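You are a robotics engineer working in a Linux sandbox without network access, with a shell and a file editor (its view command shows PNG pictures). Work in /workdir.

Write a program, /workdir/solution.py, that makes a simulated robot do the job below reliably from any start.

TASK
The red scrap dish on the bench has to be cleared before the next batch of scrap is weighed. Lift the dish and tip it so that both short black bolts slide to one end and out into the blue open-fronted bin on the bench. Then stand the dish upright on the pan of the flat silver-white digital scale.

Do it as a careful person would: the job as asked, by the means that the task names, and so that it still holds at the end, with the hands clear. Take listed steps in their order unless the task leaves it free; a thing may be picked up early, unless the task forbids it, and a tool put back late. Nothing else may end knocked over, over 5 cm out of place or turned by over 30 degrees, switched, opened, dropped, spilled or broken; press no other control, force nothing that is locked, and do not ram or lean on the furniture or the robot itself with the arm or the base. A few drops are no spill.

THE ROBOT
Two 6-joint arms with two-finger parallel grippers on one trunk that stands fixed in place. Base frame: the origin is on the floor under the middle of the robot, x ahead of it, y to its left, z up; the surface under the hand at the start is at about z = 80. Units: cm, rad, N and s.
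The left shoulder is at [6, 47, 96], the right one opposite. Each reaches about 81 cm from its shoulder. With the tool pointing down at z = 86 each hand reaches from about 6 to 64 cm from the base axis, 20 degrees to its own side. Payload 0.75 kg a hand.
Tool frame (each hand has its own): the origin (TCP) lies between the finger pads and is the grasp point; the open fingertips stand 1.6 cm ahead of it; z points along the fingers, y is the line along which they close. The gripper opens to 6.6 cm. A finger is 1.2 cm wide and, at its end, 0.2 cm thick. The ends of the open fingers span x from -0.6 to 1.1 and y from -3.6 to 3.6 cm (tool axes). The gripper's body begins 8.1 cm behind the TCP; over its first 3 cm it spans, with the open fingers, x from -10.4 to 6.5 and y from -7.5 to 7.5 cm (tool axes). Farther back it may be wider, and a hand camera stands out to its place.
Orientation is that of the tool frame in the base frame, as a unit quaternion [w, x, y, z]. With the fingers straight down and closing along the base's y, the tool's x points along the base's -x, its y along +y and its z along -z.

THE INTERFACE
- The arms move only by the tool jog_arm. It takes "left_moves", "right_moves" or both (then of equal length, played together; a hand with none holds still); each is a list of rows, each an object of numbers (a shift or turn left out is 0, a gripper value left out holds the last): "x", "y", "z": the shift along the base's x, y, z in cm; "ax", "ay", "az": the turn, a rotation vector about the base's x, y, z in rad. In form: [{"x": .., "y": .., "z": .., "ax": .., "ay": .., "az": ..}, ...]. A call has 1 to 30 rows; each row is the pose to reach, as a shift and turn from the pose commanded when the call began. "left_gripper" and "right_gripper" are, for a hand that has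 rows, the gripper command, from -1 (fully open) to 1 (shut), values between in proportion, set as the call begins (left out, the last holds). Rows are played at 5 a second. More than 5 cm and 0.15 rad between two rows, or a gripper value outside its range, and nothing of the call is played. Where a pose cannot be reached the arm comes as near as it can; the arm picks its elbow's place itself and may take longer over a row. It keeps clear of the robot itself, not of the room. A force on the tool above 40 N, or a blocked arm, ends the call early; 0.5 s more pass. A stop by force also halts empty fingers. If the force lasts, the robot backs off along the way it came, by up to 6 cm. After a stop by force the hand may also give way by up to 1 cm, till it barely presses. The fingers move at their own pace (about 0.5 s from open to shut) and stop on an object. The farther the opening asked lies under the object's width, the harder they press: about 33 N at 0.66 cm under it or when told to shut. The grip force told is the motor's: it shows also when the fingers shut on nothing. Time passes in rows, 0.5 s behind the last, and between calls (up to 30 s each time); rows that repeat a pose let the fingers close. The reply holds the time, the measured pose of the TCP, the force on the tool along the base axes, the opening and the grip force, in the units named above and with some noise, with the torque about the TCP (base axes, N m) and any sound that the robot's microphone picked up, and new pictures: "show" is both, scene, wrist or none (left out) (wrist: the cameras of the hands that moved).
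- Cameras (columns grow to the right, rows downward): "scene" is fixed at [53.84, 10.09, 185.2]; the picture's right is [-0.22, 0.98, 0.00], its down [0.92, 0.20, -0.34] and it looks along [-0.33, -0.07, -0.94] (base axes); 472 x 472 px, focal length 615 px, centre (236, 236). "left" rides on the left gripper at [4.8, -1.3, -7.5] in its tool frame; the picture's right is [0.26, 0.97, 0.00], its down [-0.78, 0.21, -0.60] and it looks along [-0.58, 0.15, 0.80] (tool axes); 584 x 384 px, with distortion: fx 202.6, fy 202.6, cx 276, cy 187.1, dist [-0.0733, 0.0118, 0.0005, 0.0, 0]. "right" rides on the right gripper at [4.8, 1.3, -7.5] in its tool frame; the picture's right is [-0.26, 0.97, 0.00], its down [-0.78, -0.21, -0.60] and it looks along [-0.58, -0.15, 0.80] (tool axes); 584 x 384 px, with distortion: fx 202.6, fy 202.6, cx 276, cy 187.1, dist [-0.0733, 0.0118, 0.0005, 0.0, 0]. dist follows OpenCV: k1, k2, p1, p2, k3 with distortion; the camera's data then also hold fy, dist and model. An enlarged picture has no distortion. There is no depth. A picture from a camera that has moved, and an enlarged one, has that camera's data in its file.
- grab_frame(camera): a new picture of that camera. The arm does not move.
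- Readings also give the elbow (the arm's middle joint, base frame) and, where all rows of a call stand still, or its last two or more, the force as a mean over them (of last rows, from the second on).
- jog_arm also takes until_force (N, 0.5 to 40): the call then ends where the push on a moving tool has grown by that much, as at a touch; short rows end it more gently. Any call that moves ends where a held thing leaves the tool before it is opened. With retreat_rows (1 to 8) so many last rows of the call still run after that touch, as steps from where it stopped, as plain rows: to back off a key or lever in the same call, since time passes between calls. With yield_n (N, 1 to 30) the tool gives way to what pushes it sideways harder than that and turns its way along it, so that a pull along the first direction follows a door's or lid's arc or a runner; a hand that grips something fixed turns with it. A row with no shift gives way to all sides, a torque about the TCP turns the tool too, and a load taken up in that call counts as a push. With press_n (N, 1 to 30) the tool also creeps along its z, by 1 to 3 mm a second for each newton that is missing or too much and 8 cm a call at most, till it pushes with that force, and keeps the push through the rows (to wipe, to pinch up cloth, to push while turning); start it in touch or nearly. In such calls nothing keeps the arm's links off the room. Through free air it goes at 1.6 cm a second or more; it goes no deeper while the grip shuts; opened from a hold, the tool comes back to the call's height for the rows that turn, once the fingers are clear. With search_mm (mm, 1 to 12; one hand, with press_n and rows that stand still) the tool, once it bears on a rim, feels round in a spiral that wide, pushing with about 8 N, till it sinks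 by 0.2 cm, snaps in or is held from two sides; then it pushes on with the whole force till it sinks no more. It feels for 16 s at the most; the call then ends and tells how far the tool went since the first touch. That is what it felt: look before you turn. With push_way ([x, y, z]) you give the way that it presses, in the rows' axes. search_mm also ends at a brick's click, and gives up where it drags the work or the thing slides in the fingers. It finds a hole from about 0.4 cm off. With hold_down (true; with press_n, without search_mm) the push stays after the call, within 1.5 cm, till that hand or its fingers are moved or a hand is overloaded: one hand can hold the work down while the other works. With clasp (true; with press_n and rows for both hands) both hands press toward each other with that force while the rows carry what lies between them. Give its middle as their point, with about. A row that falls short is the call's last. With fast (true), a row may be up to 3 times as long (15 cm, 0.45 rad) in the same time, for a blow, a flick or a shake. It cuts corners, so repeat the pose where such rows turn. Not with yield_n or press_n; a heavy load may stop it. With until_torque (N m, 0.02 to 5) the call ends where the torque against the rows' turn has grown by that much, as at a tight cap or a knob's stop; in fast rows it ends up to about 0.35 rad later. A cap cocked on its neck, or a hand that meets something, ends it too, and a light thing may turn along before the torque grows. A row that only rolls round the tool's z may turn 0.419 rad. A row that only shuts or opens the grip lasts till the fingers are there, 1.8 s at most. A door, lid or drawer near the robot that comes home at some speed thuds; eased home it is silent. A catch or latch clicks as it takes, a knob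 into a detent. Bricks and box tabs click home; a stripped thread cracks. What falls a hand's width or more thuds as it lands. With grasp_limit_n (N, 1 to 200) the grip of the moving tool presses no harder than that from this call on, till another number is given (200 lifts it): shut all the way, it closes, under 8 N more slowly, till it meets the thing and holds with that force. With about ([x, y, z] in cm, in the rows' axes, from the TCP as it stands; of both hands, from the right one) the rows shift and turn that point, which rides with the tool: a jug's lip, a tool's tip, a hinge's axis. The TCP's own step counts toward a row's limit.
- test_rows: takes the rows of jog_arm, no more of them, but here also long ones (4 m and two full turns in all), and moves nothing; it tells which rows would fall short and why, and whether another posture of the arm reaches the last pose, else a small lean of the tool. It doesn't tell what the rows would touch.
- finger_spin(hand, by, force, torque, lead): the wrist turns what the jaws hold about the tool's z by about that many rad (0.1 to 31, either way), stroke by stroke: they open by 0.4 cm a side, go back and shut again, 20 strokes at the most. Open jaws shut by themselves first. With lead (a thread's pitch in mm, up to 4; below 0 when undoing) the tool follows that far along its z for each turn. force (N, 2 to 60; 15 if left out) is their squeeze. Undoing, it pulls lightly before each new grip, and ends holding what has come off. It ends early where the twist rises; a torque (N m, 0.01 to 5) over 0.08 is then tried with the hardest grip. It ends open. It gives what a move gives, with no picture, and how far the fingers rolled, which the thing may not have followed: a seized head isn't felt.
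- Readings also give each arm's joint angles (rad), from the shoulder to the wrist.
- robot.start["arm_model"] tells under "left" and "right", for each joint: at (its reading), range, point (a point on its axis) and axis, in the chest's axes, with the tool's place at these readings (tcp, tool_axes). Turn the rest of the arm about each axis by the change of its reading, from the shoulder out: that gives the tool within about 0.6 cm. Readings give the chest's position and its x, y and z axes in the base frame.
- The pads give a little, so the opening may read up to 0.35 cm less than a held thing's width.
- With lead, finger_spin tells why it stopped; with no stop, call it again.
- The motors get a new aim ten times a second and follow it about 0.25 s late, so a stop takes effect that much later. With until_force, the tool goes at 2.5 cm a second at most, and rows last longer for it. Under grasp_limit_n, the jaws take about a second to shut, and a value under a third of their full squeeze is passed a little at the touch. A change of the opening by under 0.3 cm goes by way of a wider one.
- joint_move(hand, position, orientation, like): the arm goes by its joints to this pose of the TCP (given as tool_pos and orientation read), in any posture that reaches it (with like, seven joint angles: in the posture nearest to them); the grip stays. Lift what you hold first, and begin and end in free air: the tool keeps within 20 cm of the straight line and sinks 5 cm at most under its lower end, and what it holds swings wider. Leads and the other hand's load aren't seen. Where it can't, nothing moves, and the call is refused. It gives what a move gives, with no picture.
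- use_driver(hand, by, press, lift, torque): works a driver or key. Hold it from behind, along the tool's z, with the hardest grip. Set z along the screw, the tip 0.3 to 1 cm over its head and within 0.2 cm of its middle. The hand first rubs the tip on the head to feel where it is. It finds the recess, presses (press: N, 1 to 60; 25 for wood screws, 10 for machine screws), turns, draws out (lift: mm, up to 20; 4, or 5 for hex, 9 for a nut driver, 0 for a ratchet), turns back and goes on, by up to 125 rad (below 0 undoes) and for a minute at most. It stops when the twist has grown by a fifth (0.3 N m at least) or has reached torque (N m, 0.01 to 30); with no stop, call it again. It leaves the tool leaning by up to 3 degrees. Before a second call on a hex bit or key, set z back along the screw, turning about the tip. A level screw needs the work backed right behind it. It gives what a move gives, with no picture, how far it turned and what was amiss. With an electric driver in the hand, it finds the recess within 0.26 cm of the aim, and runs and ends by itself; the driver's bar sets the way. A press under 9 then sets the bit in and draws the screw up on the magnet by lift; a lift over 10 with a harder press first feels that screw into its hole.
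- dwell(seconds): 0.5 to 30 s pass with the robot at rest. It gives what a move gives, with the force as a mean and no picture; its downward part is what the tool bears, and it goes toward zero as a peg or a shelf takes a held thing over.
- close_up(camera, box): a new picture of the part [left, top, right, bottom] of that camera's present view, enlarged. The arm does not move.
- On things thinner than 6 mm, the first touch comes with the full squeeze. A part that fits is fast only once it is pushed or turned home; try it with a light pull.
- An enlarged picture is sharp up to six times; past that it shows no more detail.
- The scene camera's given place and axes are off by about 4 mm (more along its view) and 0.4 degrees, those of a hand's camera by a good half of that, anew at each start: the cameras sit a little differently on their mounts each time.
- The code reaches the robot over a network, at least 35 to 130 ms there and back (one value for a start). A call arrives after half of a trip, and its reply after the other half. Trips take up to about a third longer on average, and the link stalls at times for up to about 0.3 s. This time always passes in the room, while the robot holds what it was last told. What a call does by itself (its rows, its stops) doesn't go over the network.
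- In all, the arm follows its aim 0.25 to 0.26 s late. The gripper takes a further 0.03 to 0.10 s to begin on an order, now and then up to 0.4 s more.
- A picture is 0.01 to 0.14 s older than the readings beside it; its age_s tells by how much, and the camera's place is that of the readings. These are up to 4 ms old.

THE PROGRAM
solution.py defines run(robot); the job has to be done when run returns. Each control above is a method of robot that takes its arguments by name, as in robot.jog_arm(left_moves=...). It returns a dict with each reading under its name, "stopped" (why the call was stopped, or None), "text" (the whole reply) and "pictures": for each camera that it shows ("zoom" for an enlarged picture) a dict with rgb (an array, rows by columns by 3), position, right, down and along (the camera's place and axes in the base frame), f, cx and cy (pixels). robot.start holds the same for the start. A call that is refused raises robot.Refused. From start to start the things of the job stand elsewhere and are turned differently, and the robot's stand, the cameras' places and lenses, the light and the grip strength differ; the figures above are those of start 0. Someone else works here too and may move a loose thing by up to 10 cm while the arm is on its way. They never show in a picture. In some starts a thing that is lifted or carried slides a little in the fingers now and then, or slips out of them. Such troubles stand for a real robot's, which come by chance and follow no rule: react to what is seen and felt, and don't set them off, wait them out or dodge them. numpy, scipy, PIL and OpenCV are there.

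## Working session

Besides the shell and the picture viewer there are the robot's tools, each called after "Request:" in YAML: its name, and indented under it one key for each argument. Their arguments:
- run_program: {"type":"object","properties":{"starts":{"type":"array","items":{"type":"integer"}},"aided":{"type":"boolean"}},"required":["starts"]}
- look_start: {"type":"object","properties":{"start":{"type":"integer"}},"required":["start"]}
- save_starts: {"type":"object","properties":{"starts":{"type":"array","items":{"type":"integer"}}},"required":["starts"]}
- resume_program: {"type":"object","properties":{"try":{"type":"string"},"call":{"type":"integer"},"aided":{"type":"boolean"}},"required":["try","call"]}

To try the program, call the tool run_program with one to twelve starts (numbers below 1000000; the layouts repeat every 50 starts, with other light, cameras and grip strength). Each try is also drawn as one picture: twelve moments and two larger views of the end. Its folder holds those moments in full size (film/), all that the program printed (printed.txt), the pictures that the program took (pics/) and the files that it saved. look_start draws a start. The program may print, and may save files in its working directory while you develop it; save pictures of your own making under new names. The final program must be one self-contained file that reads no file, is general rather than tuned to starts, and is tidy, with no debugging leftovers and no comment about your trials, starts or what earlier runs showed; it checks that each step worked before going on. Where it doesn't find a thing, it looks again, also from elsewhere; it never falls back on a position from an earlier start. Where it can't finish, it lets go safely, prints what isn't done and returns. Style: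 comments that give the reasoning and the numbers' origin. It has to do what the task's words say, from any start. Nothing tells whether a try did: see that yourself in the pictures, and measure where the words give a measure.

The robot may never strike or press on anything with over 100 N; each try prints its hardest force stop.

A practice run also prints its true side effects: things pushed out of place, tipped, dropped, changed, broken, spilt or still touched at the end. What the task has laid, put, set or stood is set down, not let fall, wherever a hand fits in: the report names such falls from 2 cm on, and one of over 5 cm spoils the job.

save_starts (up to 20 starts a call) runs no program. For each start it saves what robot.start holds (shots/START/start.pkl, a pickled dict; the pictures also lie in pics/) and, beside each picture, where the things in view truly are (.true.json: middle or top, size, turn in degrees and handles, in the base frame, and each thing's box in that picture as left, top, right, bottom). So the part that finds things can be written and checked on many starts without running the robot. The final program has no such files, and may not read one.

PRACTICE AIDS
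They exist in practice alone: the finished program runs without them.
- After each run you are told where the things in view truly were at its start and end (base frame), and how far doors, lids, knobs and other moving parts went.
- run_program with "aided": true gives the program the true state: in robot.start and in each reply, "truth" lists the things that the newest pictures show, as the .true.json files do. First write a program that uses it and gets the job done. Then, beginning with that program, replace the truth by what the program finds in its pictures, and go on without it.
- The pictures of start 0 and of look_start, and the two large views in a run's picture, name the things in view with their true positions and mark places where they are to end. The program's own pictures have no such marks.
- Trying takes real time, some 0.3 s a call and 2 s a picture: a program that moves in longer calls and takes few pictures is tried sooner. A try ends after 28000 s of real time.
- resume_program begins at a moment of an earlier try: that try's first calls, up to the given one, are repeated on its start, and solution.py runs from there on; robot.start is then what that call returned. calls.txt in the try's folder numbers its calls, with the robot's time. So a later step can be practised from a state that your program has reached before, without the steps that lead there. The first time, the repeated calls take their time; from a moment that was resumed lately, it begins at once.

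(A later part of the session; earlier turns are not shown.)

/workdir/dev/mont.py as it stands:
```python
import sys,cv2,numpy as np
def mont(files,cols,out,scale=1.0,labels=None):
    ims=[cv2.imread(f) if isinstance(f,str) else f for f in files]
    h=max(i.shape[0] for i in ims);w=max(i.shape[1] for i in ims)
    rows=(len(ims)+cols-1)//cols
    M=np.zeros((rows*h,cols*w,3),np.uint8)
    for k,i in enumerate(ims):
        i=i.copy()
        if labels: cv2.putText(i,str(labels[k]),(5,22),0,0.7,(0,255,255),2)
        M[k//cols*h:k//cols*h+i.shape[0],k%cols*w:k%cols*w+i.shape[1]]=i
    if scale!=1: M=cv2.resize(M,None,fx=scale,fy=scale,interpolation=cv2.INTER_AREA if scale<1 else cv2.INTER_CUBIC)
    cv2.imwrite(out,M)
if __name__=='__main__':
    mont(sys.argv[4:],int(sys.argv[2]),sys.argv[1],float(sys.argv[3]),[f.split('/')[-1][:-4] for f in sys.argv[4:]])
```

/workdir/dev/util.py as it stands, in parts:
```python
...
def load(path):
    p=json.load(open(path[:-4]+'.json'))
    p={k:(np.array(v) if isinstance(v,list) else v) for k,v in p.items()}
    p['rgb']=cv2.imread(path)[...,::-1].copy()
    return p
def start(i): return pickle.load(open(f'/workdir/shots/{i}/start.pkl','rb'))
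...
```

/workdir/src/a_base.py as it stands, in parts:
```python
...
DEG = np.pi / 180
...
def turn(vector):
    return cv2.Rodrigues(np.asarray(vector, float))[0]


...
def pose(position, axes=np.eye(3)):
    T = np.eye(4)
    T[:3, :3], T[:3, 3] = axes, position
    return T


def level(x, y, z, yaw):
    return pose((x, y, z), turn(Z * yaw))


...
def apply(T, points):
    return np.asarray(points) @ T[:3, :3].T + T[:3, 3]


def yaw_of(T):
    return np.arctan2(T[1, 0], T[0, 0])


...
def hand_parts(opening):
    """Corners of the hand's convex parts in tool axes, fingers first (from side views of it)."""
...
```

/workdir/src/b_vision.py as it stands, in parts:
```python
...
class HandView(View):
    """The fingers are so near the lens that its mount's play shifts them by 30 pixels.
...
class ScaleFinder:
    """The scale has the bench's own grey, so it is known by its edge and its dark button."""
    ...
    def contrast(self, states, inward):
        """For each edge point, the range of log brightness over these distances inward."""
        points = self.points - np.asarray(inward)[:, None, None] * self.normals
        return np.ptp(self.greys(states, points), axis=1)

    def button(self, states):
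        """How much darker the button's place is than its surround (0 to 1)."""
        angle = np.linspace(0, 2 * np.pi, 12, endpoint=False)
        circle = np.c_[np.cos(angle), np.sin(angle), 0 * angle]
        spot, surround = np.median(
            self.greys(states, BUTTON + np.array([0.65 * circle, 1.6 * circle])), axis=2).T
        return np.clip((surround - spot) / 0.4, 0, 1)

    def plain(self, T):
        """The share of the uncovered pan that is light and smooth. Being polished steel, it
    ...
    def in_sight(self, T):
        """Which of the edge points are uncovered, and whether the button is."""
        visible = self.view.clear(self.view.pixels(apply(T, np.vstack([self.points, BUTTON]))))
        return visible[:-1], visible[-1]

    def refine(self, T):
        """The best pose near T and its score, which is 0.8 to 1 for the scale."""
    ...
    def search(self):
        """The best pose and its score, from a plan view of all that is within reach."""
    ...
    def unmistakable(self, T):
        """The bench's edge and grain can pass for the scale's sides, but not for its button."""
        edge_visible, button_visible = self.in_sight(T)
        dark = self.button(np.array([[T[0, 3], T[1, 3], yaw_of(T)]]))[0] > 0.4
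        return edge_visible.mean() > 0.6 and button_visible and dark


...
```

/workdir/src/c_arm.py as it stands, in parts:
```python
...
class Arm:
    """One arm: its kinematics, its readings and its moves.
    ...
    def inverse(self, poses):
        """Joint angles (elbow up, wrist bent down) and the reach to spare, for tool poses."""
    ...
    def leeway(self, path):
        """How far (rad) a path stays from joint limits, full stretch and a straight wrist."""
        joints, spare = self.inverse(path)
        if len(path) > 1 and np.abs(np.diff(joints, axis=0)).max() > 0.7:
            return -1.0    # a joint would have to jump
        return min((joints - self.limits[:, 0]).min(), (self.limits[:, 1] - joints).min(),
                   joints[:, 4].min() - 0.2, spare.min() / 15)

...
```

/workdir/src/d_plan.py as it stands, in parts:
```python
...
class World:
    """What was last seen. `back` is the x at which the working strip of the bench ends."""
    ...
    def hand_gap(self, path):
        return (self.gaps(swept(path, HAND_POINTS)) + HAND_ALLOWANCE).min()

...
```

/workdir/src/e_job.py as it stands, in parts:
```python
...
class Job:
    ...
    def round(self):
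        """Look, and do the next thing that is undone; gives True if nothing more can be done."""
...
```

Request:
run_program:
  starts: [74,124,174,169,153,172]
  aided: true

```text
start 74: the program ran to its end; ended at 169 s after 131 calls; force stops 0; side effects: none; picture: runs/031_start74/film.png
truly, at the start (base frame, cm): scrap dish middle [35.0, -5.0, 81.5], turned -90.0 degrees; reject bin middle [36.1, 12.7, 83.7], turned -178.0 degrees; short reject bolt middle [35.0, -3.5, 81.6], turned -90.0 degrees; short reject bolt middle [35.0, -6.5, 81.6], turned -90.0 degrees; digital scale pan top [37.8, -27.0, 81.8], turned -90.0 degrees; digital scale middle [36.0, -27.0, 80.9], turned -90.0 degrees; digital scale tare button middle [27.4, -32.5, 81.9], slid to -0.0 (shut 0.0, open 0.2); left nest clamp middle [60.5, -16.9, 88.2], turned to 0.0 degrees (shut 0.0, open 100.0); flange bolt middle [54.5, 6.0, 82.6], turned -67.0 degrees; flange bolt middle [54.5, 10.5, 82.6], turned -90.0 degrees; alignment pin middle [54.5, -10.0, 82.7], turned -70.0 degrees; flange bolt middle [54.5, 1.5, 82.6], turned -44.0 degrees; alignment pin middle [54.5, -6.5, 82.7], turned -90.0 degrees; flange bolt middle [58.0, 6.0, 82.6], turned 2.0 degrees; flange bolt middle [58.0, 10.5, 82.6], turned -21.0 degrees; direction switch middle [61.4, 34.0, 107.5], slid to 0.0 (shut 0.0, open 1.2)
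truly, at the end (base frame, cm): scrap dish middle [38.0, -26.6, 83.3], turned -53.0 degrees; reject bin middle [36.1, 12.7, 83.7], turned -178.0 degrees; short reject bolt middle [38.7, 11.2, 81.7], turned 118.0 degrees; short reject bolt middle [38.0, 16.9, 81.2], turned -49.0 degrees; digital scale pan top [37.8, -27.0, 81.8], turned -90.0 degrees; digital scale tare button middle [27.4, -32.5, 81.9], slid to -0.0 (shut 0.0, open 0.2); digital scale middle [36.0, -27.0, 80.9], turned -90.0 degrees
truly, parts that move: digital scale tare button slides from 0 (shut) to 2 (open) mm: -0 at the start, -0 to -0 on the way, -0 at the end; left nest clamp turns from 0 (shut) to 100 (open) degrees: 0 at the start, 0 to 0 on the way, 0 at the end; direction switch slides from 0 (shut) to 12 (open) mm: 0 at the start, 0 to 0 on the way, 0 at the end; right bench drawer slides from 0 (shut) to 330 (open) mm: 0 at the start, 0 to 0 on the way, 0 at the end
Done: both bolts are in the bin and the dish stands on the scale.

start 124: the program ran to its end; ended at 229 s after 170 calls; force stops 0; side effects: none; picture: runs/031_start124/film.png
truly, at the start (base frame, cm): scrap dish middle [35.0, -5.0, 81.5], turned -90.0 degrees; reject bin middle [36.1, 12.7, 83.7], turned -178.0 degrees; short reject bolt middle [35.0, -3.5, 81.6], turned -90.0 degrees; short reject bolt middle [35.0, -6.5, 81.6], turned -90.0 degrees; digital scale pan top [37.8, -27.0, 81.8], turned -90.0 degrees; digital scale middle [36.0, -27.0, 80.9], turned -90.0 degrees; digital scale tare button middle [27.4, -32.5, 81.9], slid to -0.0 (shut 0.0, open 0.2); left nest clamp middle [60.5, -16.9, 88.2], turned to 0.0 degrees (shut 0.0, open 100.0); alignment pin middle [54.5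, -10.0, 82.7], turned -70.0 degrees; flange bolt middle [54.5, 10.5, 82.6], turned -90.0 degrees; flange bolt middle [54.5, 6.0, 82.6], turned -67.0 degrees; alignment pin middle [54.5, -6.5, 82.7], turned -90.0 degrees; flange bolt middle [54.5, 1.5, 82.6], turned -44.0 degrees; flange bolt middle [58.0, 10.5, 82.6], turned -21.0 degrees; flange bolt middle [58.0, 6.0, 82.6], turned 2.0 degrees; flange bolt middle [58.0, 1.5, 82.6], turned 25.0 degrees
truly, at the end (base frame, cm): scrap dish middle [37.4, -26.8, 83.3], turned -53.0 degrees; reject bin middle [36.1, 12.7, 83.7], turned -178.0 degrees; short reject bolt middle [36.9, 15.5, 81.2], turned -148.0 degrees; short reject bolt middle [34.9, 5.9, 81.7], turned 92.0 degrees; digital scale pan top [37.8, -27.0, 81.8], turned -90.0 degrees; digital scale tare button middle [27.4, -32.5, 81.9], slid to -0.0 (shut 0.0, open 0.2); digital scale middle [36.0, -27.0, 80.9], turned -90.0 degrees
truly, parts that move: digital scale tare button slides from 0 (shut) to 2 (open) mm: -0 at the start, -0 to -0 on the way, -0 at the end; left nest clamp turns from 0 (shut) to 100 (open) degrees: 0 at the start, 0 to 0 on the way, 0 at the end; test bolt turns from 0 (shut) to 790 (open) degrees: 0 at the start, 0 to 0 on the way, 0 at the end; direction switch slides from 0 (shut) to 12 (open) mm: 0 at the start, 0 to 0 on the way, 0 at the end; right bench drawer slides from 0 (shut) to 330 (open) mm: 0 at the start, 0 to 0 on the way, 0 at the end
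Setback: no place for the dish is within reach.
Done: both bolts are in the bin and the dish stands on the scale.

start 174: the program ran to its end; ended at 181 s after 144 calls; force stops 0; side effects: none; picture: runs/031_start174/film.png
truly, at the start (base frame, cm): scrap dish middle [35.0, -5.0, 81.5], turned -90.0 degrees; reject bin middle [36.1, 12.7, 83.7], turned -178.0 degrees; short reject bolt middle [35.0, -3.5, 81.6], turned -90.0 degrees; short reject bolt middle [35.0, -6.5, 81.6], turned -90.0 degrees; digital scale pan top [37.8, -27.0, 81.8], turned -90.0 degrees; digital scale middle [36.0, -27.0, 80.9], turned -90.0 degrees; digital scale tare button middle [27.4, -32.5, 81.9], slid to -0.0 (shut 0.0, open 0.2); left nest clamp middle [60.5, -16.9, 88.2], turned to 0.0 degrees (shut 0.0, open 100.0); flange bolt middle [54.5, 6.0, 82.6], turned -67.0 degrees; alignment pin middle [54.5, -10.0, 82.7], turned -70.0 degrees; flange bolt middle [54.5, 10.5, 82.6], turned -90.0 degrees; flange bolt middle [54.5, 1.5, 82.6], turned -44.0 degrees; alignment pin middle [54.5, -6.5, 82.7], turned -90.0 degrees; flange bolt middle [58.0, 6.0, 82.6], turned 2.0 degrees; flange bolt middle [58.0, 10.5, 82.6], turned -21.0 degrees; flange bolt middle [58.0, 1.5, 82.6], turned 25.0 degrees
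truly, at the end (base frame, cm): scrap dish middle [37.7, -27.7, 83.3], turned -54.0 degrees; reject bin middle [36.1, 12.7, 83.7], turned -178.0 degrees; short reject bolt middle [36.8, 16.8, 81.2], turned -138.0 degrees; short reject bolt middle [33.5, 8.7, 81.4], turned 162.0 degrees; digital scale pan top [37.8, -27.0, 81.8], turned -90.0 degrees; digital scale tare button middle [27.4, -32.5, 81.9], slid to -0.0 (shut 0.0, open 0.2); digital scale middle [36.0, -27.0, 80.9], turned -90.0 degrees
truly, parts that move: digital scale tare button slides from 0 (shut) to 2 (open) mm: -0 at the start, -0 to -0 on the way, -0 at the end; left nest clamp turns from 0 (shut) to 100 (open) degrees: 0 at the start, 0 to 0 on the way, 0 at the end; direction switch slides from 0 (shut) to 12 (open) mm: 0 at the start, 0 to 0 on the way, 0 at the end; right bench drawer slides from 0 (shut) to 330 (open) mm: 0 at the start, 0 to 0 on the way, 0 at the end
Setback: the dish has been moved.
Done: both bolts are in the bin and the dish stands on the scale.

start 169: the program ran to its end; ended at 399 s after 186 calls; force stops 0; side effects: none; picture: runs/031_start169/film.png
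truly, at the start (base frame, cm): scrap dish middle [35.0, 0.0, 81.5], turned -90.0 degrees; reject bin middle [42.9, 15.7, 83.7], turned 3.0 degrees; short reject bolt middle [35.0, 1.5, 81.6], turned -90.0 degrees; short reject bolt middle [35.0, -1.5, 81.6], turned -90.0 degrees; digital scale pan top [37.8, -22.0, 81.8], turned -90.0 degrees; digital scale tare button middle [27.4, -27.5, 81.9], slid to -0.0 (shut 0.0, open 0.2); digital scale middle [36.0, -22.0, 80.9], turned -90.0 degrees; flange bolt middle [54.5, 6.5, 82.6], turned -44.0 degrees; flange bolt middle [54.5, 11.0, 82.6], turned -67.0 degrees; flange bolt middle [54.5, 15.5, 82.6], turned -90.0 degrees; alignment pin middle [54.5, -1.5, 82.7], turned -90.0 degrees; flange bolt middle [58.0, 6.5, 82.6], turned 25.0 degrees; left nest clamp middle [60.5, -11.9, 88.2], turned to 0.0 degrees (shut 0.0, open 100.0); flange bolt middle [58.0, 11.0, 82.6], turned 2.0 degrees; alignment pin middle [54.5, -5.0, 82.7], turned -70.0 degrees; flange bolt middle [58.0, 15.5, 82.6], turned -21.0 degrees
truly, at the end (base frame, cm): scrap dish middle [37.7, -22.0, 83.3], turned -88.0 degrees; reject bin middle [42.9, 15.7, 83.7], turned 3.0 degrees; short reject bolt middle [42.7, 10.2, 81.2], turned -80.0 degrees; short reject bolt middle [40.5, 13.5, 81.2], turned -88.0 degrees; digital scale pan top [37.8, -22.0, 81.8], turned -90.0 degrees; digital scale tare button middle [27.4, -27.5, 81.9], slid to -0.0 (shut 0.0, open 0.2); digital scale middle [36.0, -22.0, 80.9], turned -90.0 degrees
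truly, parts that move: digital scale tare button slides from 0 (shut) to 2 (open) mm: -0 at the start, -0 to -0 on the way, -0 at the end; left nest clamp turns from 0 (shut) to 100 (open) degrees: 0 at the start, 0 to 0 on the way, 0 at the end; test bolt turns from 0 (shut) to 790 (open) degrees: 0 at the start, 0 to 0 on the way, 0 at the end; direction switch slides from 0 (shut) to 12 (open) mm: 0 at the start, 0 to 0 on the way, 0 at the end; right bench drawer slides from 0 (shut) to 330 (open) mm: 0 at the start, 0 to 0 on the way, 0 at the end; right nest clamp turns from 0 (shut) to 100 (open) degrees: 0 at the start, 0 to 0 on the way, 0 at the end; nutrunner trigger slides from 0 (shut) to 6 (open) mm: -0 at the start, -0 to -0 on the way, -0 at the end
Setback: the scale could not be found.
Setback: the scale could not be found.
Setback: the scale could not be found.
Setback: the scale could not be found.
Setback: the scale could not be found.
Done: both bolts are in the bin and the dish stands on the scale.

start 153: the program ran to its end; ended at 122 s after 108 calls; force stops 0; side effects: none; picture: runs/031_start153/film.png
truly, at the start (base frame, cm): scrap dish middle [35.0, 0.0, 81.5], turned -90.0 degrees; reject bin middle [38.8, 20.0, 83.7], turned 61.0 degrees; short reject bolt middle [35.0, 1.5, 81.6], turned -90.0 degrees; short reject bolt middle [35.0, -1.5, 81.6], turned -90.0 degrees; digital scale pan top [37.8, -22.0, 81.8], turned -90.0 degrees; digital scale middle [36.0, -22.0, 80.9], turned -90.0 degrees; digital scale tare button middle [27.4, -27.5, 81.9], slid to -0.0 (shut 0.0, open 0.2); flange bolt middle [54.5, 11.0, 82.6], turned -67.0 degrees; flange bolt middle [54.5, 15.5, 82.6], turned -90.0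 degrees; flange bolt middle [54.5, 6.5, 82.6], turned -44.0 degrees; left nest clamp middle [60.5, -11.9, 88.2], turned to 0.0 degrees (shut 0.0, open 100.0); flange bolt middle [58.0, 11.0, 82.6], turned 2.0 degrees; alignment pin middle [54.5, -5.0, 82.7], turned -70.0 degrees; flange bolt middle [58.0, 15.5, 82.6], turned -21.0 degrees; flange bolt middle [58.0, 6.5, 82.6], turned 25.0 degrees; alignment pin middle [54.5, -1.5, 82.7], turned -90.0 degrees
truly, at the end (base frame, cm): scrap dish middle [37.8, -21.7, 83.3], turned -90.0 degrees; reject bin middle [38.7, 19.9, 83.7], turned 62.0 degrees; short reject bolt middle [43.1, 20.8, 81.2], turned -162.0 degrees; short reject bolt middle [36.0, 16.3, 81.2], turned -107.0 degrees; digital scale pan top [37.8, -22.0, 81.8], turned -90.0 degrees; digital scale tare button middle [27.4, -27.5, 81.9], slid to -0.0 (shut 0.0, open 0.2); digital scale middle [36.0, -22.0, 80.9], turned -90.0 degrees
truly, parts that move: digital scale tare button slides from 0 (shut) to 2 (open) mm: -0 at the start, -0 to -0 on the way, -0 at the end; left nest clamp turns from 0 (shut) to 100 (open) degrees: 0 at the start, 0 to 0 on the way, 0 at the end; test bolt turns from 0 (shut) to 790 (open) degrees: 0 at the start, 0 to 0 on the way, 0 at the end; right bench drawer slides from 0 (shut) to 330 (open) mm: 0 at the start, 0 to 0 on the way, 0 at the end
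Setback: the dish is not where it was.
Done: both bolts are in the bin and the dish stands on the scale.

start 172: the program ran to its end; ended at 168 s after 135 calls; force stops 0; side effects: none; picture: runs/031_start172/film.png
truly, at the start (base frame, cm): scrap dish middle [40.0, -5.0, 81.5], turned -90.0 degrees; reject bin middle [40.5, 17.6, 83.7], turned 139.0 degrees; short reject bolt middle [40.0, -3.5, 81.6], turned -90.0 degrees; short reject bolt middle [40.0, -6.5, 81.6], turned -90.0 degrees; digital scale pan top [42.8, -27.0, 81.8], turned -90.0 degrees; digital scale middle [41.0, -27.0, 80.9], turned -90.0 degrees; digital scale tare button middle [32.4, -32.5, 81.9], slid to -0.0 (shut 0.0, open 0.2); left nest clamp middle [65.5, -16.9, 88.2], turned to 0.0 degrees (shut 0.0, open 100.0); alignment pin middle [59.5, -10.0, 82.7], turned -70.0 degrees; alignment pin middle [59.5, -6.5, 82.7], turned -90.0 degrees; flange bolt middle [59.5, 10.5, 82.6], turned -90.0 degrees; flange bolt middle [59.5, 6.0, 82.6], turned -67.0 degrees
truly, at the end (base frame, cm): scrap dish middle [42.7, -27.0, 83.3], turned -65.0 degrees; reject bin middle [40.4, 17.7, 83.7], turned 138.0 degrees; short reject bolt middle [43.9, 16.6, 81.2], turned -153.0 degrees; short reject bolt middle [42.9, 18.6, 81.7], turned 136.0 degrees; digital scale pan top [42.8, -27.0, 81.8], turned -90.0 degrees; digital scale tare button middle [32.4, -32.5, 81.9], slid to -0.0 (shut 0.0, open 0.2); digital scale middle [41.0, -27.0, 80.9], turned -90.0 degrees
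truly, parts that move: digital scale tare button slides from 0 (shut) to 2 (open) mm: -0 at the start, -0 to -0 on the way, -0 at the end; left nest clamp turns from 0 (shut) to 100 (open) degrees: 0 at the start, 0 to 0 on the way, 0 at the end; test bolt turns from 0 (shut) to 790 (open) degrees: 0 at the start, 0 to 0 on the way, 0 at the end; right bench drawer slides from 0 (shut) to 330 (open) mm: 0 at the start, 0 to 0 on the way, 0 at the end
Done: both bolts are in the bin and the dish stands on the scale.
```

```bash
cd /workdir && grep -n "search\|find_scale\|!!!\|^> \|grab_frame" runs/031_start169/log.txt | cut -c1-110 | sed -n 1,75p; ls runs/031_start169/pics | head -30
```

```text
1:> round
4:    3 grab_frame scene dish[35.0, 0.0, 81.5]y-90t0 bin[42.9, 15.7, 83.7]y3t0 scale[36.0, -22.0, 80.9]y-90t0 
9:  = search None 0.00 2.8s
10:  = find_scale None 2.8s
12:    6 grab_frame left dish[35.0, 0.0, 81.5]y-90t0 bin[42.9, 15.7, 83.7]y3t0 scale[36.0, -22.0, 80.9]y-90t0 
13:  = search None 0.00 6.4s
14:  = find_scale None 6.4s
17:    9 grab_frame left dish[35.0, 0.0, 81.5]y-90t0 bin[42.9, 15.7, 83.7]y3t0 scale[36.0, -22.0, 80.9]y-90t0 
18:  = search None 0.00 7.4s
19:  = find_scale None 7.4s
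22:    12 grab_frame right dish[35.0, 0.0, 81.5]y-90t0 bin[42.9, 15.7, 83.7]y3t0 scale[36.0, -22.0, 80.9]y-90t
23:  = search None 0.00 6.4s
24:  = find_scale None 6.4s
27:    15 grab_frame right dish[35.0, 0.0, 81.5]y-90t0 bin[42.9, 15.7, 83.7]y3t0 scale[36.0, -22.0, 80.9]y-90t
28:  = search [35.7, -22.8, 80.0]y-93t0 0.55 4.5s
29:  = find_scale None 4.6s
30:!!! the scale could not be found
31:> round
33:    17 grab_frame scene dish[35.0, 0.0, 81.5]y-90t0 bin[42.9, 15.7, 83.7]y3t0 scale[36.0, -22.0, 80.9]y-90t
38:  = search None 0.00 2.3s
39:  = find_scale None 2.3s
41:    20 grab_frame left dish[35.0, 0.0, 81.5]y-90t0 bin[42.9, 15.7, 83.7]y3t0 scale[36.0, -22.0, 80.9]y-90t0
42:  = search None 0.00 5.9s
43:  = find_scale None 5.9s
46:    23 grab_frame left dish[35.0, 0.0, 81.5]y-90t0 bin[42.9, 15.7, 83.7]y3t0 scale[36.0, -22.0, 80.9]y-90t0
47:  = search None 0.00 7.6s
48:  = find_scale None 7.6s
51:    26 grab_frame right dish[35.0, 0.0, 81.5]y-90t0 bin[42.9, 15.7, 83.7]y3t0 scale[36.0, -22.0, 80.9]y-90t
52:  = search None 0.00 6.0s
53:  = find_scale None 6.0s
56:    29 grab_frame right dish[35.0, 0.0, 81.5]y-90t0 bin[42.9, 15.7, 83.7]y3t0 scale[36.0, -22.0, 80.9]y-90t
57:  = search [35.7, -22.8, 80.0]y-93t0 0.57 4.4s
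58:  = find_scale None 4.4s
59:!!! the scale could not be found
60:> round
62:    31 grab_frame scene dish[35.0, 0.0, 81.5]y-90t0 bin[42.9, 15.7, 83.7]y3t0 scale[36.0, -22.0, 80.9]y-90t
67:  = search None 0.00 1.7s
68:  = find_scale None 1.7s
70:    34 grab_frame left dish[35.0, 0.0, 81.5]y-90t0 bin[42.9, 15.7, 83.7]y3t0 scale[36.0, -22.0, 80.9]y-90t0
71:  = search None 0.00 4.3s
72:  = find_scale None 4.3s
75:    37 grab_frame left dish[35.0, 0.0, 81.5]y-90t0 bin[42.9, 15.7, 83.7]y3t0 scale[36.0, -22.0, 80.9]y-90t0
76:  = search None 0.00 5.3s
77:  = find_scale None 5.3s
80:    40 grab_frame right dish[35.0, 0.0, 81.5]y-90t0 bin[42.9, 15.7, 83.7]y3t0 scale[36.0, -22.0, 80.9]y-90t
81:  = search None 0.00 5.0s
82:  = find_scale None 5.0s
85:    43 grab_frame right dish[35.0, 0.0, 81.5]y-90t0 bin[42.9, 15.7, 83.7]y3t0 scale[36.0, -22.0, 80.9]y-90t
86:  = search [35.7, -22.8, 80.0]y-92t0 0.54 7.4s
87:  = find_scale None 7.4s
88:!!! the scale could not be found
89:> round
91:    45 grab_frame scene dish[35.0, 0.0, 81.5]y-90t0 bin[42.9, 15.7, 83.7]y3t0 scale[36.0, -22.0, 80.9]y-90t
96:  = search None 0.00 2.7s
97:  = find_scale None 2.7s
99:    48 grab_frame left dish[35.0, 0.0, 81.5]y-90t0 bin[42.9, 15.7, 83.7]y3t0 scale[36.0, -22.0, 80.9]y-90t0
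100:  = search None 0.00 4.8s
101:  = find_scale None 4.8s
104:    51 grab_frame left dish[35.0, 0.0, 81.5]y-90t0 bin[42.9, 15.7, 83.7]y3t0 scale[36.0, -22.0, 80.9]y-90t
105:  = search None 0.00 6.1s
106:  = find_scale None 6.1s
109:    54 grab_frame right dish[35.0, 0.0, 81.5]y-90t0 bin[42.9, 15.7, 83.7]y3t0 scale[36.0, -22.0, 80.9]y-90
110:  = search None 0.00 5.8s
111:  = find_scale None 5.8s
114:    57 grab_frame right dish[35.0, 0.0, 81.5]y-90t0 bin[42.9, 15.7, 83.7]y3t0 scale[36.0, -22.0, 80.9]y-90
115:  = search [36.0, -22.9, 80.0]y-93t0 0.41 6.9s
116:  = find_scale None 6.9s
117:!!! the scale could not be found
118:> round
120:    59 grab_frame scene dish[35.0, 0.0, 81.5]y-90t0 bin[42.9, 15.7, 83.7]y3t0 scale[36.0, -22.0, 80.9]y-90
125:  = search None 0.00 2.2s
126:  = find_scale None 2.3s
128:    62 grab_frame left dish[35.0, 0.0, 81.5]y-90t0 bin[42.9, 15.7, 83.7]y3t0 scale[36.0, -22.0, 80.9]y-90t
129:  = search None 0.00 6.1s
130:  = find_scale None 6.1s
000_left.json
000_left.png
000_right.json
000_right.png
000_scene.json
000_scene.png
003_scene.json
003_scene.png
004_zoom.json
004_zoom.png
007_left.json
007_left.png
011_left.json
011_left.png
015_right.json
015_right.png
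019_right.json
019_right.png
022_scene.json
022_scene.png
023_zoom.json
023_zoom.png
026_left.json
026_left.png
030_left.json
030_left.png
034_right.json
034_right.png
038_right.json
038_right.png
```

```bash
cd /workdir && python3 dev/mont.py dev/m.png 2 1.3 runs/031_start169/pics/003_scene.png runs/031_start169/pics/019_right.png; cat dev/util.py; ls dev
```

```text
import json,cv2,numpy as np,pickle,glob,os
np.set_printoptions(precision=2,suppress=True,linewidth=160)
def load(path):
    p=json.load(open(path[:-4]+'.json'))
    p={k:(np.array(v) if isinstance(v,list) else v) for k,v in p.items()}
    p['rgb']=cv2.imread(path)[...,::-1].copy()
    return p
def start(i): return pickle.load(open(f'/workdir/shots/{i}/start.pkl','rb'))
def truth(i):
    t={}
    for c in ['scene','left','right']:
        for th in json.load(open(f'/workdir/shots/{i}/pics/000_{c}.true.json'))['things']: t[th['name']]=th
    return t
chk.py
clear.py
dishviews.pkl
events.py
exp1.py
exp2.py
exp3.py
fr.py
geo.py
hook.py
kin.py
lg.sh
lib0.py
lib1.py
lip.py
m.png
mc.py
mc.txt
mc2.py
mc_after.txt
mc_before.txt
mont.py
o0.txt
o1.txt
prof
scenes.pkl
scenes.py
slides.py
src_v1
t1.py
t10.py
t11.py
t12.py
t13.py
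t14.py
t15.py
t16.py
t17.py
t18.py
t19.py
t2.py
t20.py
t21.py
t22.py
t23.py
t24.py
t25.py
t26.py
t27.py
t28.py
t29.py
t3.py
t30.py
t31.py
t32.py
t33.py
t34.py
t35.py
t4.py
t5.py
t6.py
t7.py
t8.py
t9.py
tab.py
util.py
```

View /workdir/dev/m.png

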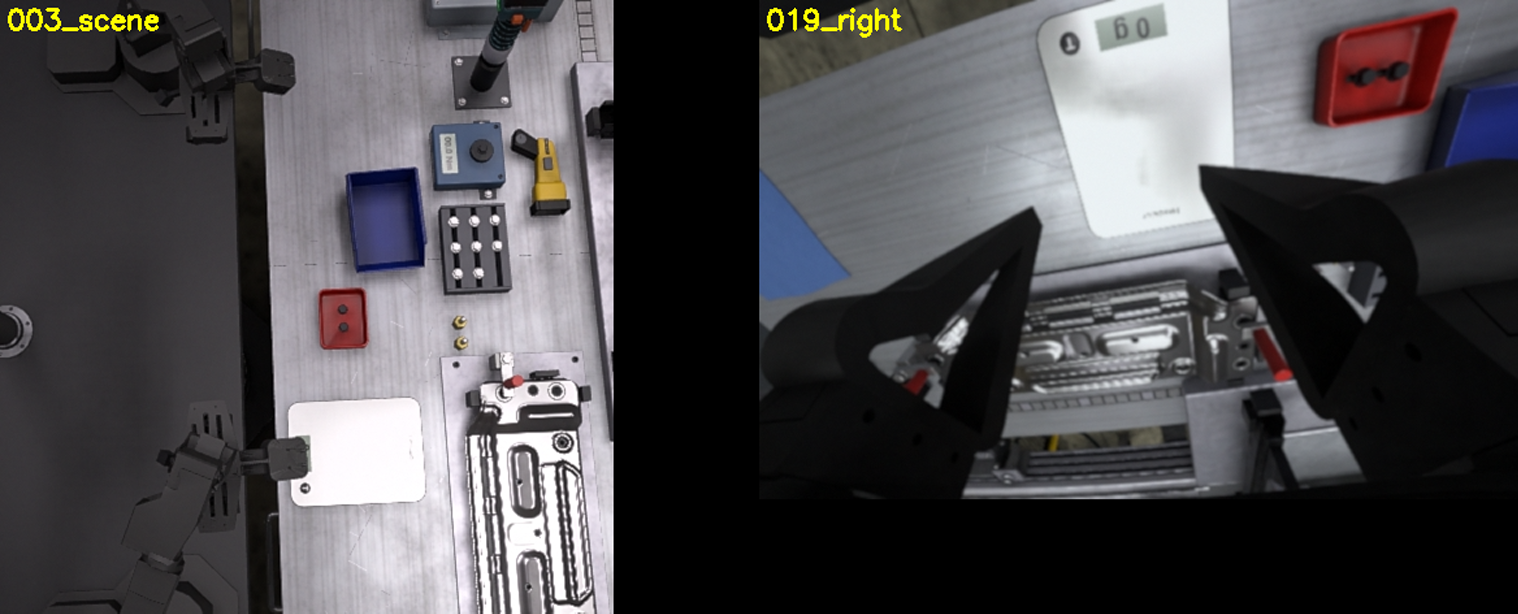

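```bash
cd /workdir && cat > dev/t36.py <<'E'
import sys;sys.path.insert(0,'dev')
from util import *
exec(''.join(open(f'src/{n}.py').read() for n in ('a_base','b_vision','c_arm','d_plan','e_job')))
C=[]
for f in glob.glob('shots/*/pics/000_scene.json')+glob.glob('runs/0*/pics/000_scene.json'):
    C.append(json.load(open(f))['position'])
C=np.unique(np.round(C),axis=0);print(len(C),C.min(0),C.max(0),np.percentile(C[:,0],[5,25,50,75,95]))
print(json.load(open('runs/031_start169/pics/000_scene.json'))['position'])
class Rb: pass
rb=Rb();rb.start=start(0)
a=Arm(rb,'right');print(a.limits, a.shoulder)
w=World()
for x,y,z,yaw in [(17,24,112,0),(14,24,112,0),(17,24,112,90),(17,24,112,-90),(17,24,108,90),(15,24,108,90),(15,24,108,-90),(15,24,106,60),(15,24,106,-60),(12,22,106,0),(12,22,106,90),(12,22,106,-90),(17,24,100,0),(15,24,100,0),(15,24,100,90)]:
    T=pose((x,-y,z),turn(Z*yaw*DEG)@turn(Y*np.pi))
    q,sp=a.inverse([T])
    P=np.vstack([apply(T,p) for p in hand_parts(6.6)])
    sh=np.array([ (c+(P-c)*((81.8-c[2])/(P[:,2:]-c[2])))[:,0].max() for c in C])
    print((x,y,z,yaw),q[0],round(a.leeway([T]),2),'gap',round(w.hand_gap([T]),1),'shadow reaches x',np.percentile(sh,[50,90,100]))
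E
python3 dev/t36.py
```

```text
135 [ -8. -38. 182.] [ 73.  42. 229.] [28.  43.5 50.  57.  65.3]
[26.8, -23.23, 220.86]
[[-3.05  3.05]
 [-1.82  1.22]
 [ 0.03  3.11]
 [-3.05  3.05]
 [-1.83  2.2 ]
 [-3.05  3.05]] [  6.   -47.01  96.01]
(17, 24, 112, 0) [ 1.12 -0.33  1.71 -0.    1.76  1.12] 0.44 gap 17.0 shadow reaches x [14.05 23.7  53.9 ]
(14, 24, 112, 0) [ 1.24 -0.36  1.74 -0.    1.77  1.24] 0.43 gap 16.1 shadow reaches x [ 9.24 19.28 48.69]
(17, 24, 112, 90) [ 1.12 -0.33  1.71  0.    1.76 -0.45] 0.44 gap 17.3 shadow reaches x [10.48 19.68 48.57]
(17, 24, 112, -90) [ 1.12 -0.33  1.71 -0.    1.76  2.7 ] 0.36 gap 17.3 shadow reaches x [10.48 19.68 48.57]
(17, 24, 108, 90) [ 1.12 -0.34  1.86  0.    1.63 -0.45] 0.57 gap 15.4 shadow reaches x [12.65 20.39 44.6 ]
(15, 24, 108, 90) [ 1.2  -0.37  1.88  0.    1.63 -0.37] 0.57 gap 14.8 shadow reaches x [ 9.71 17.52 40.91]
(15, 24, 108, -90) [ 1.2  -0.37  1.88 -0.    1.63  2.77] 0.29 gap 14.8 shadow reaches x [ 9.71 17.52 40.91]
(15, 24, 106, 60) [ 1.2  -0.37  1.95 -0.    1.57  0.15] 0.63 gap 14.2 shadow reaches x [11.25 18.13 41.54]
(15, 24, 106, -60) [ 1.2  -0.37  1.95 -0.    1.57  2.25] 0.63 gap 12.7 shadow reaches x [11.25 18.13 41.54]
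(12, 22, 106, 0) [ 1.34 -0.34  1.92 -0.    1.56  1.34] 0.64 gap 13.6 shadow reaches x [ 9.65 17.5  40.41]
(12, 22, 106, 90) [ 1.34 -0.34  1.92  0.    1.56 -0.24] 0.64 gap 14.7 shadow reaches x [ 6.66 13.78 33.9 ]
(12, 22, 106, -90) [ 1.34 -0.34  1.92 -0.    1.56  2.91] 0.15 gap 14.6 shadow reaches x [ 6.66 13.78 33.9 ]
(17, 24, 100, 0) [ 1.12 -0.32  2.11 -0.    1.36  1.12] 0.84 gap 9.5 shadow reaches x [19.53 25.22 43.66]
(15, 24, 100, 0) [ 1.2  -0.35  2.13 -0.    1.36  1.2 ] 0.84 gap 9.0 shadow reaches x [16.81 22.61 40.75]
(15, 24, 100, 90) [ 1.2  -0.35  2.13  0.    1.36 -0.37] 0.84 gap 9.3 shadow reaches x [13.69 19.09 34.89]
```

```bash
cd /workdir && cat >> dev/t36.py <<'E'
print(C[C[:,0]<32])
print()
for x,y,z,yaw in [(17,24,112,0),(12,22,106,0),(8,22,104,0),(6,22,104,0),(4,22,104,0),(6,22,104,90),(8,22,104,90),(8,24,102,0),(8,24,102,90),(8,24,102,45),(10,24,102,90),(6,20,102,0)]:
    T=pose((x,-y,z),turn(Z*yaw*DEG)@turn(Y*np.pi))
    q,sp=a.inverse([T])
    P=np.vstack([apply(T,p) for p in hand_parts(6.6)])
    sh=np.array([ (c+(P-c)*((81.8-c[2])/(P[:,2:]-c[2])))[:,0].max() for c in C])
    print((x,y,z,yaw),q[0],round(a.leeway([T]),2),'gap',round(w.hand_gap([T]),1),'shadow reaches x',np.percentile(sh,[50,90,95,100]),(sh>23).sum())
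E
python3 dev/t36.py | sed -n '24,100p'
```

```text
[[ -8.  -1. 187.]
 [ -5.   3. 187.]
 [  9.  30. 194.]
 [ 13. -35. 190.]
 [ 17. -38. 190.]
 [ 27. -23. 221.]
 [ 28.   9. 192.]
 [ 28.  13. 192.]
 [ 30.  17. 188.]]

(17, 24, 112, 0) [ 1.12 -0.33  1.71 -0.    1.76  1.12] 0.44 gap 17.0 shadow reaches x [14.05 23.7  27.37 53.9 ] 16
(12, 22, 106, 0) [ 1.34 -0.34  1.92 -0.    1.56  1.34] 0.64 gap 13.6 shadow reaches x [ 9.65 17.5  20.15 40.41] 5
(8, 22, 104, 0) [ 1.49 -0.35  2.   -0.    1.5   1.49] 0.7 gap 12.1 shadow reaches x [ 5.   12.38 14.69 32.85] 3
(6, 22, 104, 0) [ 1.57 -0.36  2.   -0.    1.5   1.57] 0.7 gap 12.2 shadow reaches x [ 2.13  9.72 11.85 29.78] 2
(4, 22, 104, 0) [ 1.65 -0.35  2.   -0.    1.5   1.65] 0.7 gap 12.2 shadow reaches x [-0.73  7.03  9.02 26.71] 2
(6, 22, 104, 90) [ 1.57 -0.36  2.    0.    1.5  -0.  ] 0.7 gap 12.9 shadow reaches x [-0.13  6.36  8.14 23.56] 1
(8, 22, 104, 90) [ 1.49 -0.35  2.    0.    1.5  -0.08] 0.7 gap 12.8 shadow reaches x [ 2.46  8.98 10.9  26.48] 2
(8, 24, 102, 0) [ 1.48 -0.42  2.12 -0.    1.44  1.48] 0.76 gap 9.4 shadow reaches x [ 6.17 12.89 15.02 31.69] 2
(8, 24, 102, 90) [ 1.48 -0.42  2.12  0.    1.44 -0.09] 0.76 gap 10.1 shadow reaches x [ 3.6   9.55 11.32 25.55] 2
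(8, 24, 102, 45) [ 1.48 -0.42  2.12 -0.    1.44  0.7 ] 0.76 gap 9.3 shadow reaches x [ 4.4  11.22 13.27 29.8 ] 2
(10, 24, 102, 90) [ 1.4  -0.41  2.11  0.    1.44 -0.17] 0.76 gap 10.1 shadow reaches x [ 6.17 12.11 14.01 28.39] 2
(6, 20, 102, 0) [ 1.57 -0.28  2.   -0.    1.42  1.57] 0.78 gap 12.4 shadow reaches x [ 3.38 10.29 12.26 28.71] 2
```

```bash
cd /workdir && cat > dev/t37.py <<'E'
import sys;sys.path.insert(0,'dev')
from util import *
exec(''.join(open(f'src/{n}.py').read() for n in ('a_base','b_vision','c_arm','d_plan','e_job')))
def hv(f):
    p=load(f); side='right' if 'right' in f else 'left'; sg=1 if side=='right' else -1
    Rc=np.c_[[-0.26*sg,0.97,0],[-0.78,-0.21*sg,-0.6],[-0.58,-0.15*sg,0.8]]
    Tc=pose((4.8,1.3*sg,-7.5),Rotation.from_matrix(Rc).as_matrix())
    V=HandView(side,p,[]); tool=V.T@inv(Tc)
    return HandView(side,p,[apply(tool,q) for q in hand_parts(6.6)[:4]])
if __name__=='__main__':
  fs=sorted(glob.glob('runs/031_start169/pics/*_right.png'))[1:13]
  for f in fs:
    v=hv(f); F=ScaleFinder(v)
    T,s=F.search()
    T2,s2=F.refine(level(36,-22,80,-90*DEG))
    st=np.array([[T2[0,3],T2[1,3],yaw_of(T2)]]); ev,bv=F.in_sight(T2)
    line=np.minimum(F.contrast(st,np.linspace(-.35,.35,5))/0.12,1)[0]; cl=np.minimum(F.contrast(st,(.8,1.3))/.25,1)[0]
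    print(f[-13:],v.T[:3,3].round(),None if T is None else T[:2,3].round(1),round(s,2),'|',T2[:2,3].round(1),round(np.degrees(yaw_of(T2))),round(s2,2),'vis',ev.reshape(4,16).sum(1),bv,'line',[round(line.reshape(4,16)[i][ev.reshape(4,16)[i]].mean(),2) for i in range(4)],'cl',cl[ev].mean().round(2),'btn',F.button(st).round(2),'plain',round(F.plain(T2),2))
E
python3 dev/t37.py 2>/dev/null
```

```text
015_right.png [ 35.  -4. 109.] None 0.0 | [ 34.3 -23.1] -94 0.78 vis [ 1 16 16 16] False line [np.float32(1.0), np.float32(1.0), np.float32(0.86), np.float32(1.0)] cl 0.09 btn [0.13] plain 1.0
019_right.png [ 34. -24. 110.] [ 35.7 -22.8] 0.55 | [ 35.4 -22.9] -92 0.93 vis [16 12 14  4] True line [np.float32(1.0), np.float32(0.91), np.float32(0.97), np.float32(1.0)] cl 0.03 btn [1.] plain 1.0
034_right.png [ 35.  -4. 109.] None 0.0 | [ 34.3 -23.1] -94 0.76 vis [ 1 16 16 16] False line [np.float32(1.0), np.float32(1.0), np.float32(0.81), np.float32(1.0)] cl 0.09 btn [0.05] plain 1.0
038_right.png [ 34. -24. 110.] [ 35.7 -22.8] 0.57 | [ 35.3 -22.9] -92 0.94 vis [16 12 14  5] True line [np.float32(0.99), np.float32(0.95), np.float32(1.0), np.float32(0.89)] cl 0.05 btn [1.] plain 1.0
052_right.png [ 35.  -4. 109.] None 0.0 | [ 34.3 -23.2] -94 0.76 vis [ 1 16 16 15] False line [np.float32(1.0), np.float32(1.0), np.float32(0.83), np.float32(1.0)] cl 0.1 btn [0.] plain 1.0
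056_right.png [ 34. -24. 110.] [ 35.7 -22.8] 0.54 | [ 35.3 -22.9] -92 0.92 vis [16 12 14  5] True line [np.float32(0.99), np.float32(0.93), np.float32(0.96), np.float32(1.0)] cl 0.03 btn [1.] plain 1.0
070_right.png [ 35.  -4. 109.] None 0.0 | [ 34.3 -23.1] -94 0.77 vis [ 1 16 16 16] False line [np.float32(1.0), np.float32(1.0), np.float32(0.84), np.float32(1.0)] cl 0.1 btn [0.03] plain 1.0
074_right.png [ 34. -24. 110.] [ 36.  -22.9] 0.41 | [ 35.4 -22.9] -92 0.95 vis [16 12 14  4] True line [np.float32(1.0), np.float32(0.93), np.float32(0.98), np.float32(1.0)] cl 0.03 btn [1.] plain 1.0
088_right.png [ 34.  -4. 109.] None 0.0 | [ 34.3 -23.1] -94 0.77 vis [ 1 16 16 15] False line [np.float32(1.0), np.float32(1.0), np.float32(0.84), np.float32(1.0)] cl 0.1 btn [0.] plain 1.0
091_right.png [ 34. -24. 110.] [ 35.7 -22.8] 0.58 | [ 35.3 -22.8] -92 0.94 vis [16 12 14  5] True line [np.float32(1.0), np.float32(0.96), np.float32(1.0), np.float32(0.96)] cl 0.04 btn [1.] plain 1.0
105_right.png [ 35.  -4. 109.] None 0.0 | [ 34.4 -23.1] -95 0.77 vis [ 1 16 16 16] False line [np.float32(1.0), np.float32(1.0), np.float32(0.89), np.float32(1.0)] cl 0.12 btn [0.11] plain 1.0
108_right.png [ 34. -24. 110.] [ 35.4 -22.8] 0.88 | [ 35.3 -22.9] -92 0.92 vis [16 12 14  5] True line [np.float32(0.99), np.float32(0.95), np.float32(1.0), np.float32(0.91)] cl 0.03 btn [1.] plain 1.0
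```

```bash
cd /workdir && cat > dev/t38.py <<'E'
import sys;sys.path.insert(0,'dev')
from t37 import *
v=hv('runs/031_start169/pics/019_right.png'); F=ScaleFinder(v)
o=F.refine
def r(T):
    a,s=o(T); b,s2=o(a); print(T[:2,3],round(np.degrees(yaw_of(T))),F.in_sight(T)[0].reshape(4,16).sum(1),'->',a[:2,3],round(np.degrees(yaw_of(a)),1),round(s,2),F.in_sight(a)[0].reshape(4,16).sum(1),'->',b[:2,3],round(np.degrees(yaw_of(b)),1),round(s2,2),F.unmistakable(b)); return a,s
F.refine=r; F.search()
E
python3 dev/t38.py; head -40 dev/t35.py
```

```text
[ 37.4 -22.6] 90 [11 16 14 14] -> [ 37.48 -22.92] 88.7 0.63 [11 16 15 15] -> [ 37.52 -22.92] 88.4 0.62 False
[ 37.4 -22.6] -90 [16 11 14 14] -> [ 35.72 -22.8 ] -93.2 0.55 [16 11 15  5] -> [ 35.34 -22.86] -92.0 0.93 True
[ 39.4 -23.4] 87 [ 9 16 16 16] -> [ 37.74 -22.8 ] 91.3 0.69 [11 16 15 14] -> [ 37.48 -22.88] 89.0 0.62 False
[ 39.4 -23.4] -93 [16  9 16 16] -> [ 37.76 -22.86] -89.4 0.43 [16 11 14 15] -> [ 37.7 -22.9] -89.9 0.42 False
[54.2 -8.6] 72 [ 0  4 16  3] -> [54.2 -8.6] 72.0 0.0 [ 0  4 16  3] -> [54.2 -8.6] 72.0 0.0 False
[54.2 -8.6] -108 [ 4  0  3 16] -> [54.2 -8.6] -108.0 0.0 [ 4  0  3 16] -> [54.2 -8.6] -108.0 0.0 False
[ 62.2 -10.2] 21 [ 3  4  0 16] -> [ 62.2 -10.2] 21.0 0.0 [ 3  4  0 16] -> [ 62.2 -10.2] 21.0 0.0 False
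[ 62.2 -10.2] -159 [ 4  3 16  0] -> [ 62.2 -10.2] -159.0 0.0 [ 4  3 16  0] -> [ 62.2 -10.2] -159.0 0.0 False
[ 58.2 -10.2] 21 [ 2  5  0 16] -> [ 58.2 -10.2] 21.0 0.0 [ 2  5  0 16] -> [ 58.2 -10.2] 21.0 0.0 False
[ 58.2 -10.2] -159 [ 5  2 16  0] -> [ 58.2 -10.2] -159.0 0.0 [ 5  2 16  0] -> [ 58.2 -10.2] -159.0 0.0 False
[65.  -8.6] 18 [ 4  3  0 16] -> [65.  -8.6] 18.0 0.0 [ 4  3  0 16] -> [65.  -8.6] 18.0 0.0 False
[65.  -8.6] -162 [ 3  4 16  0] -> [65.  -8.6] -162.0 0.0 [ 3  4 16  0] -> [65.  -8.6] -162.0 0.0 False
from t31 import *
P='/workdir/runs/022_start24/pics/'
r=R(); r.start=start(0)
for a in (118,137):
    v=View('scene',load(P+f'{a}_scene.png'),[corners((0,1),(0,1),(0,1))]); D,sh=find_standing(v,RED_DISH); D=levelled(D)
    z=View('scene',load(P+f'{a+1}_zoom.png'),[corners((0,1),(0,1),(0,1))]); B=bolts_in_dish(z,D); print('bolts',[apply(inv(D),b) for b in B])
    W=World(D,levelled(find_standing(v,BLUE_BIN)[0]),level(36,-27,80,-np.pi/2),47.)
    arm=Arm(r,'left')
    for c,g in grasps(W,arm,D,B,leans=(40,30,20,10,0))[:12]:
        p=plan_pour(W,arm,g,D,LIP_RISES[:4],1)
        print('  ',round(c,1),g[:3,3],round(np.degrees(np.arctan2(g[0,2],-g[2,2]))),p and round(p.cost,1))
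    print(grasp_for_fair_pouring(W,arm,D,B,can_hold)[:3,3])
```

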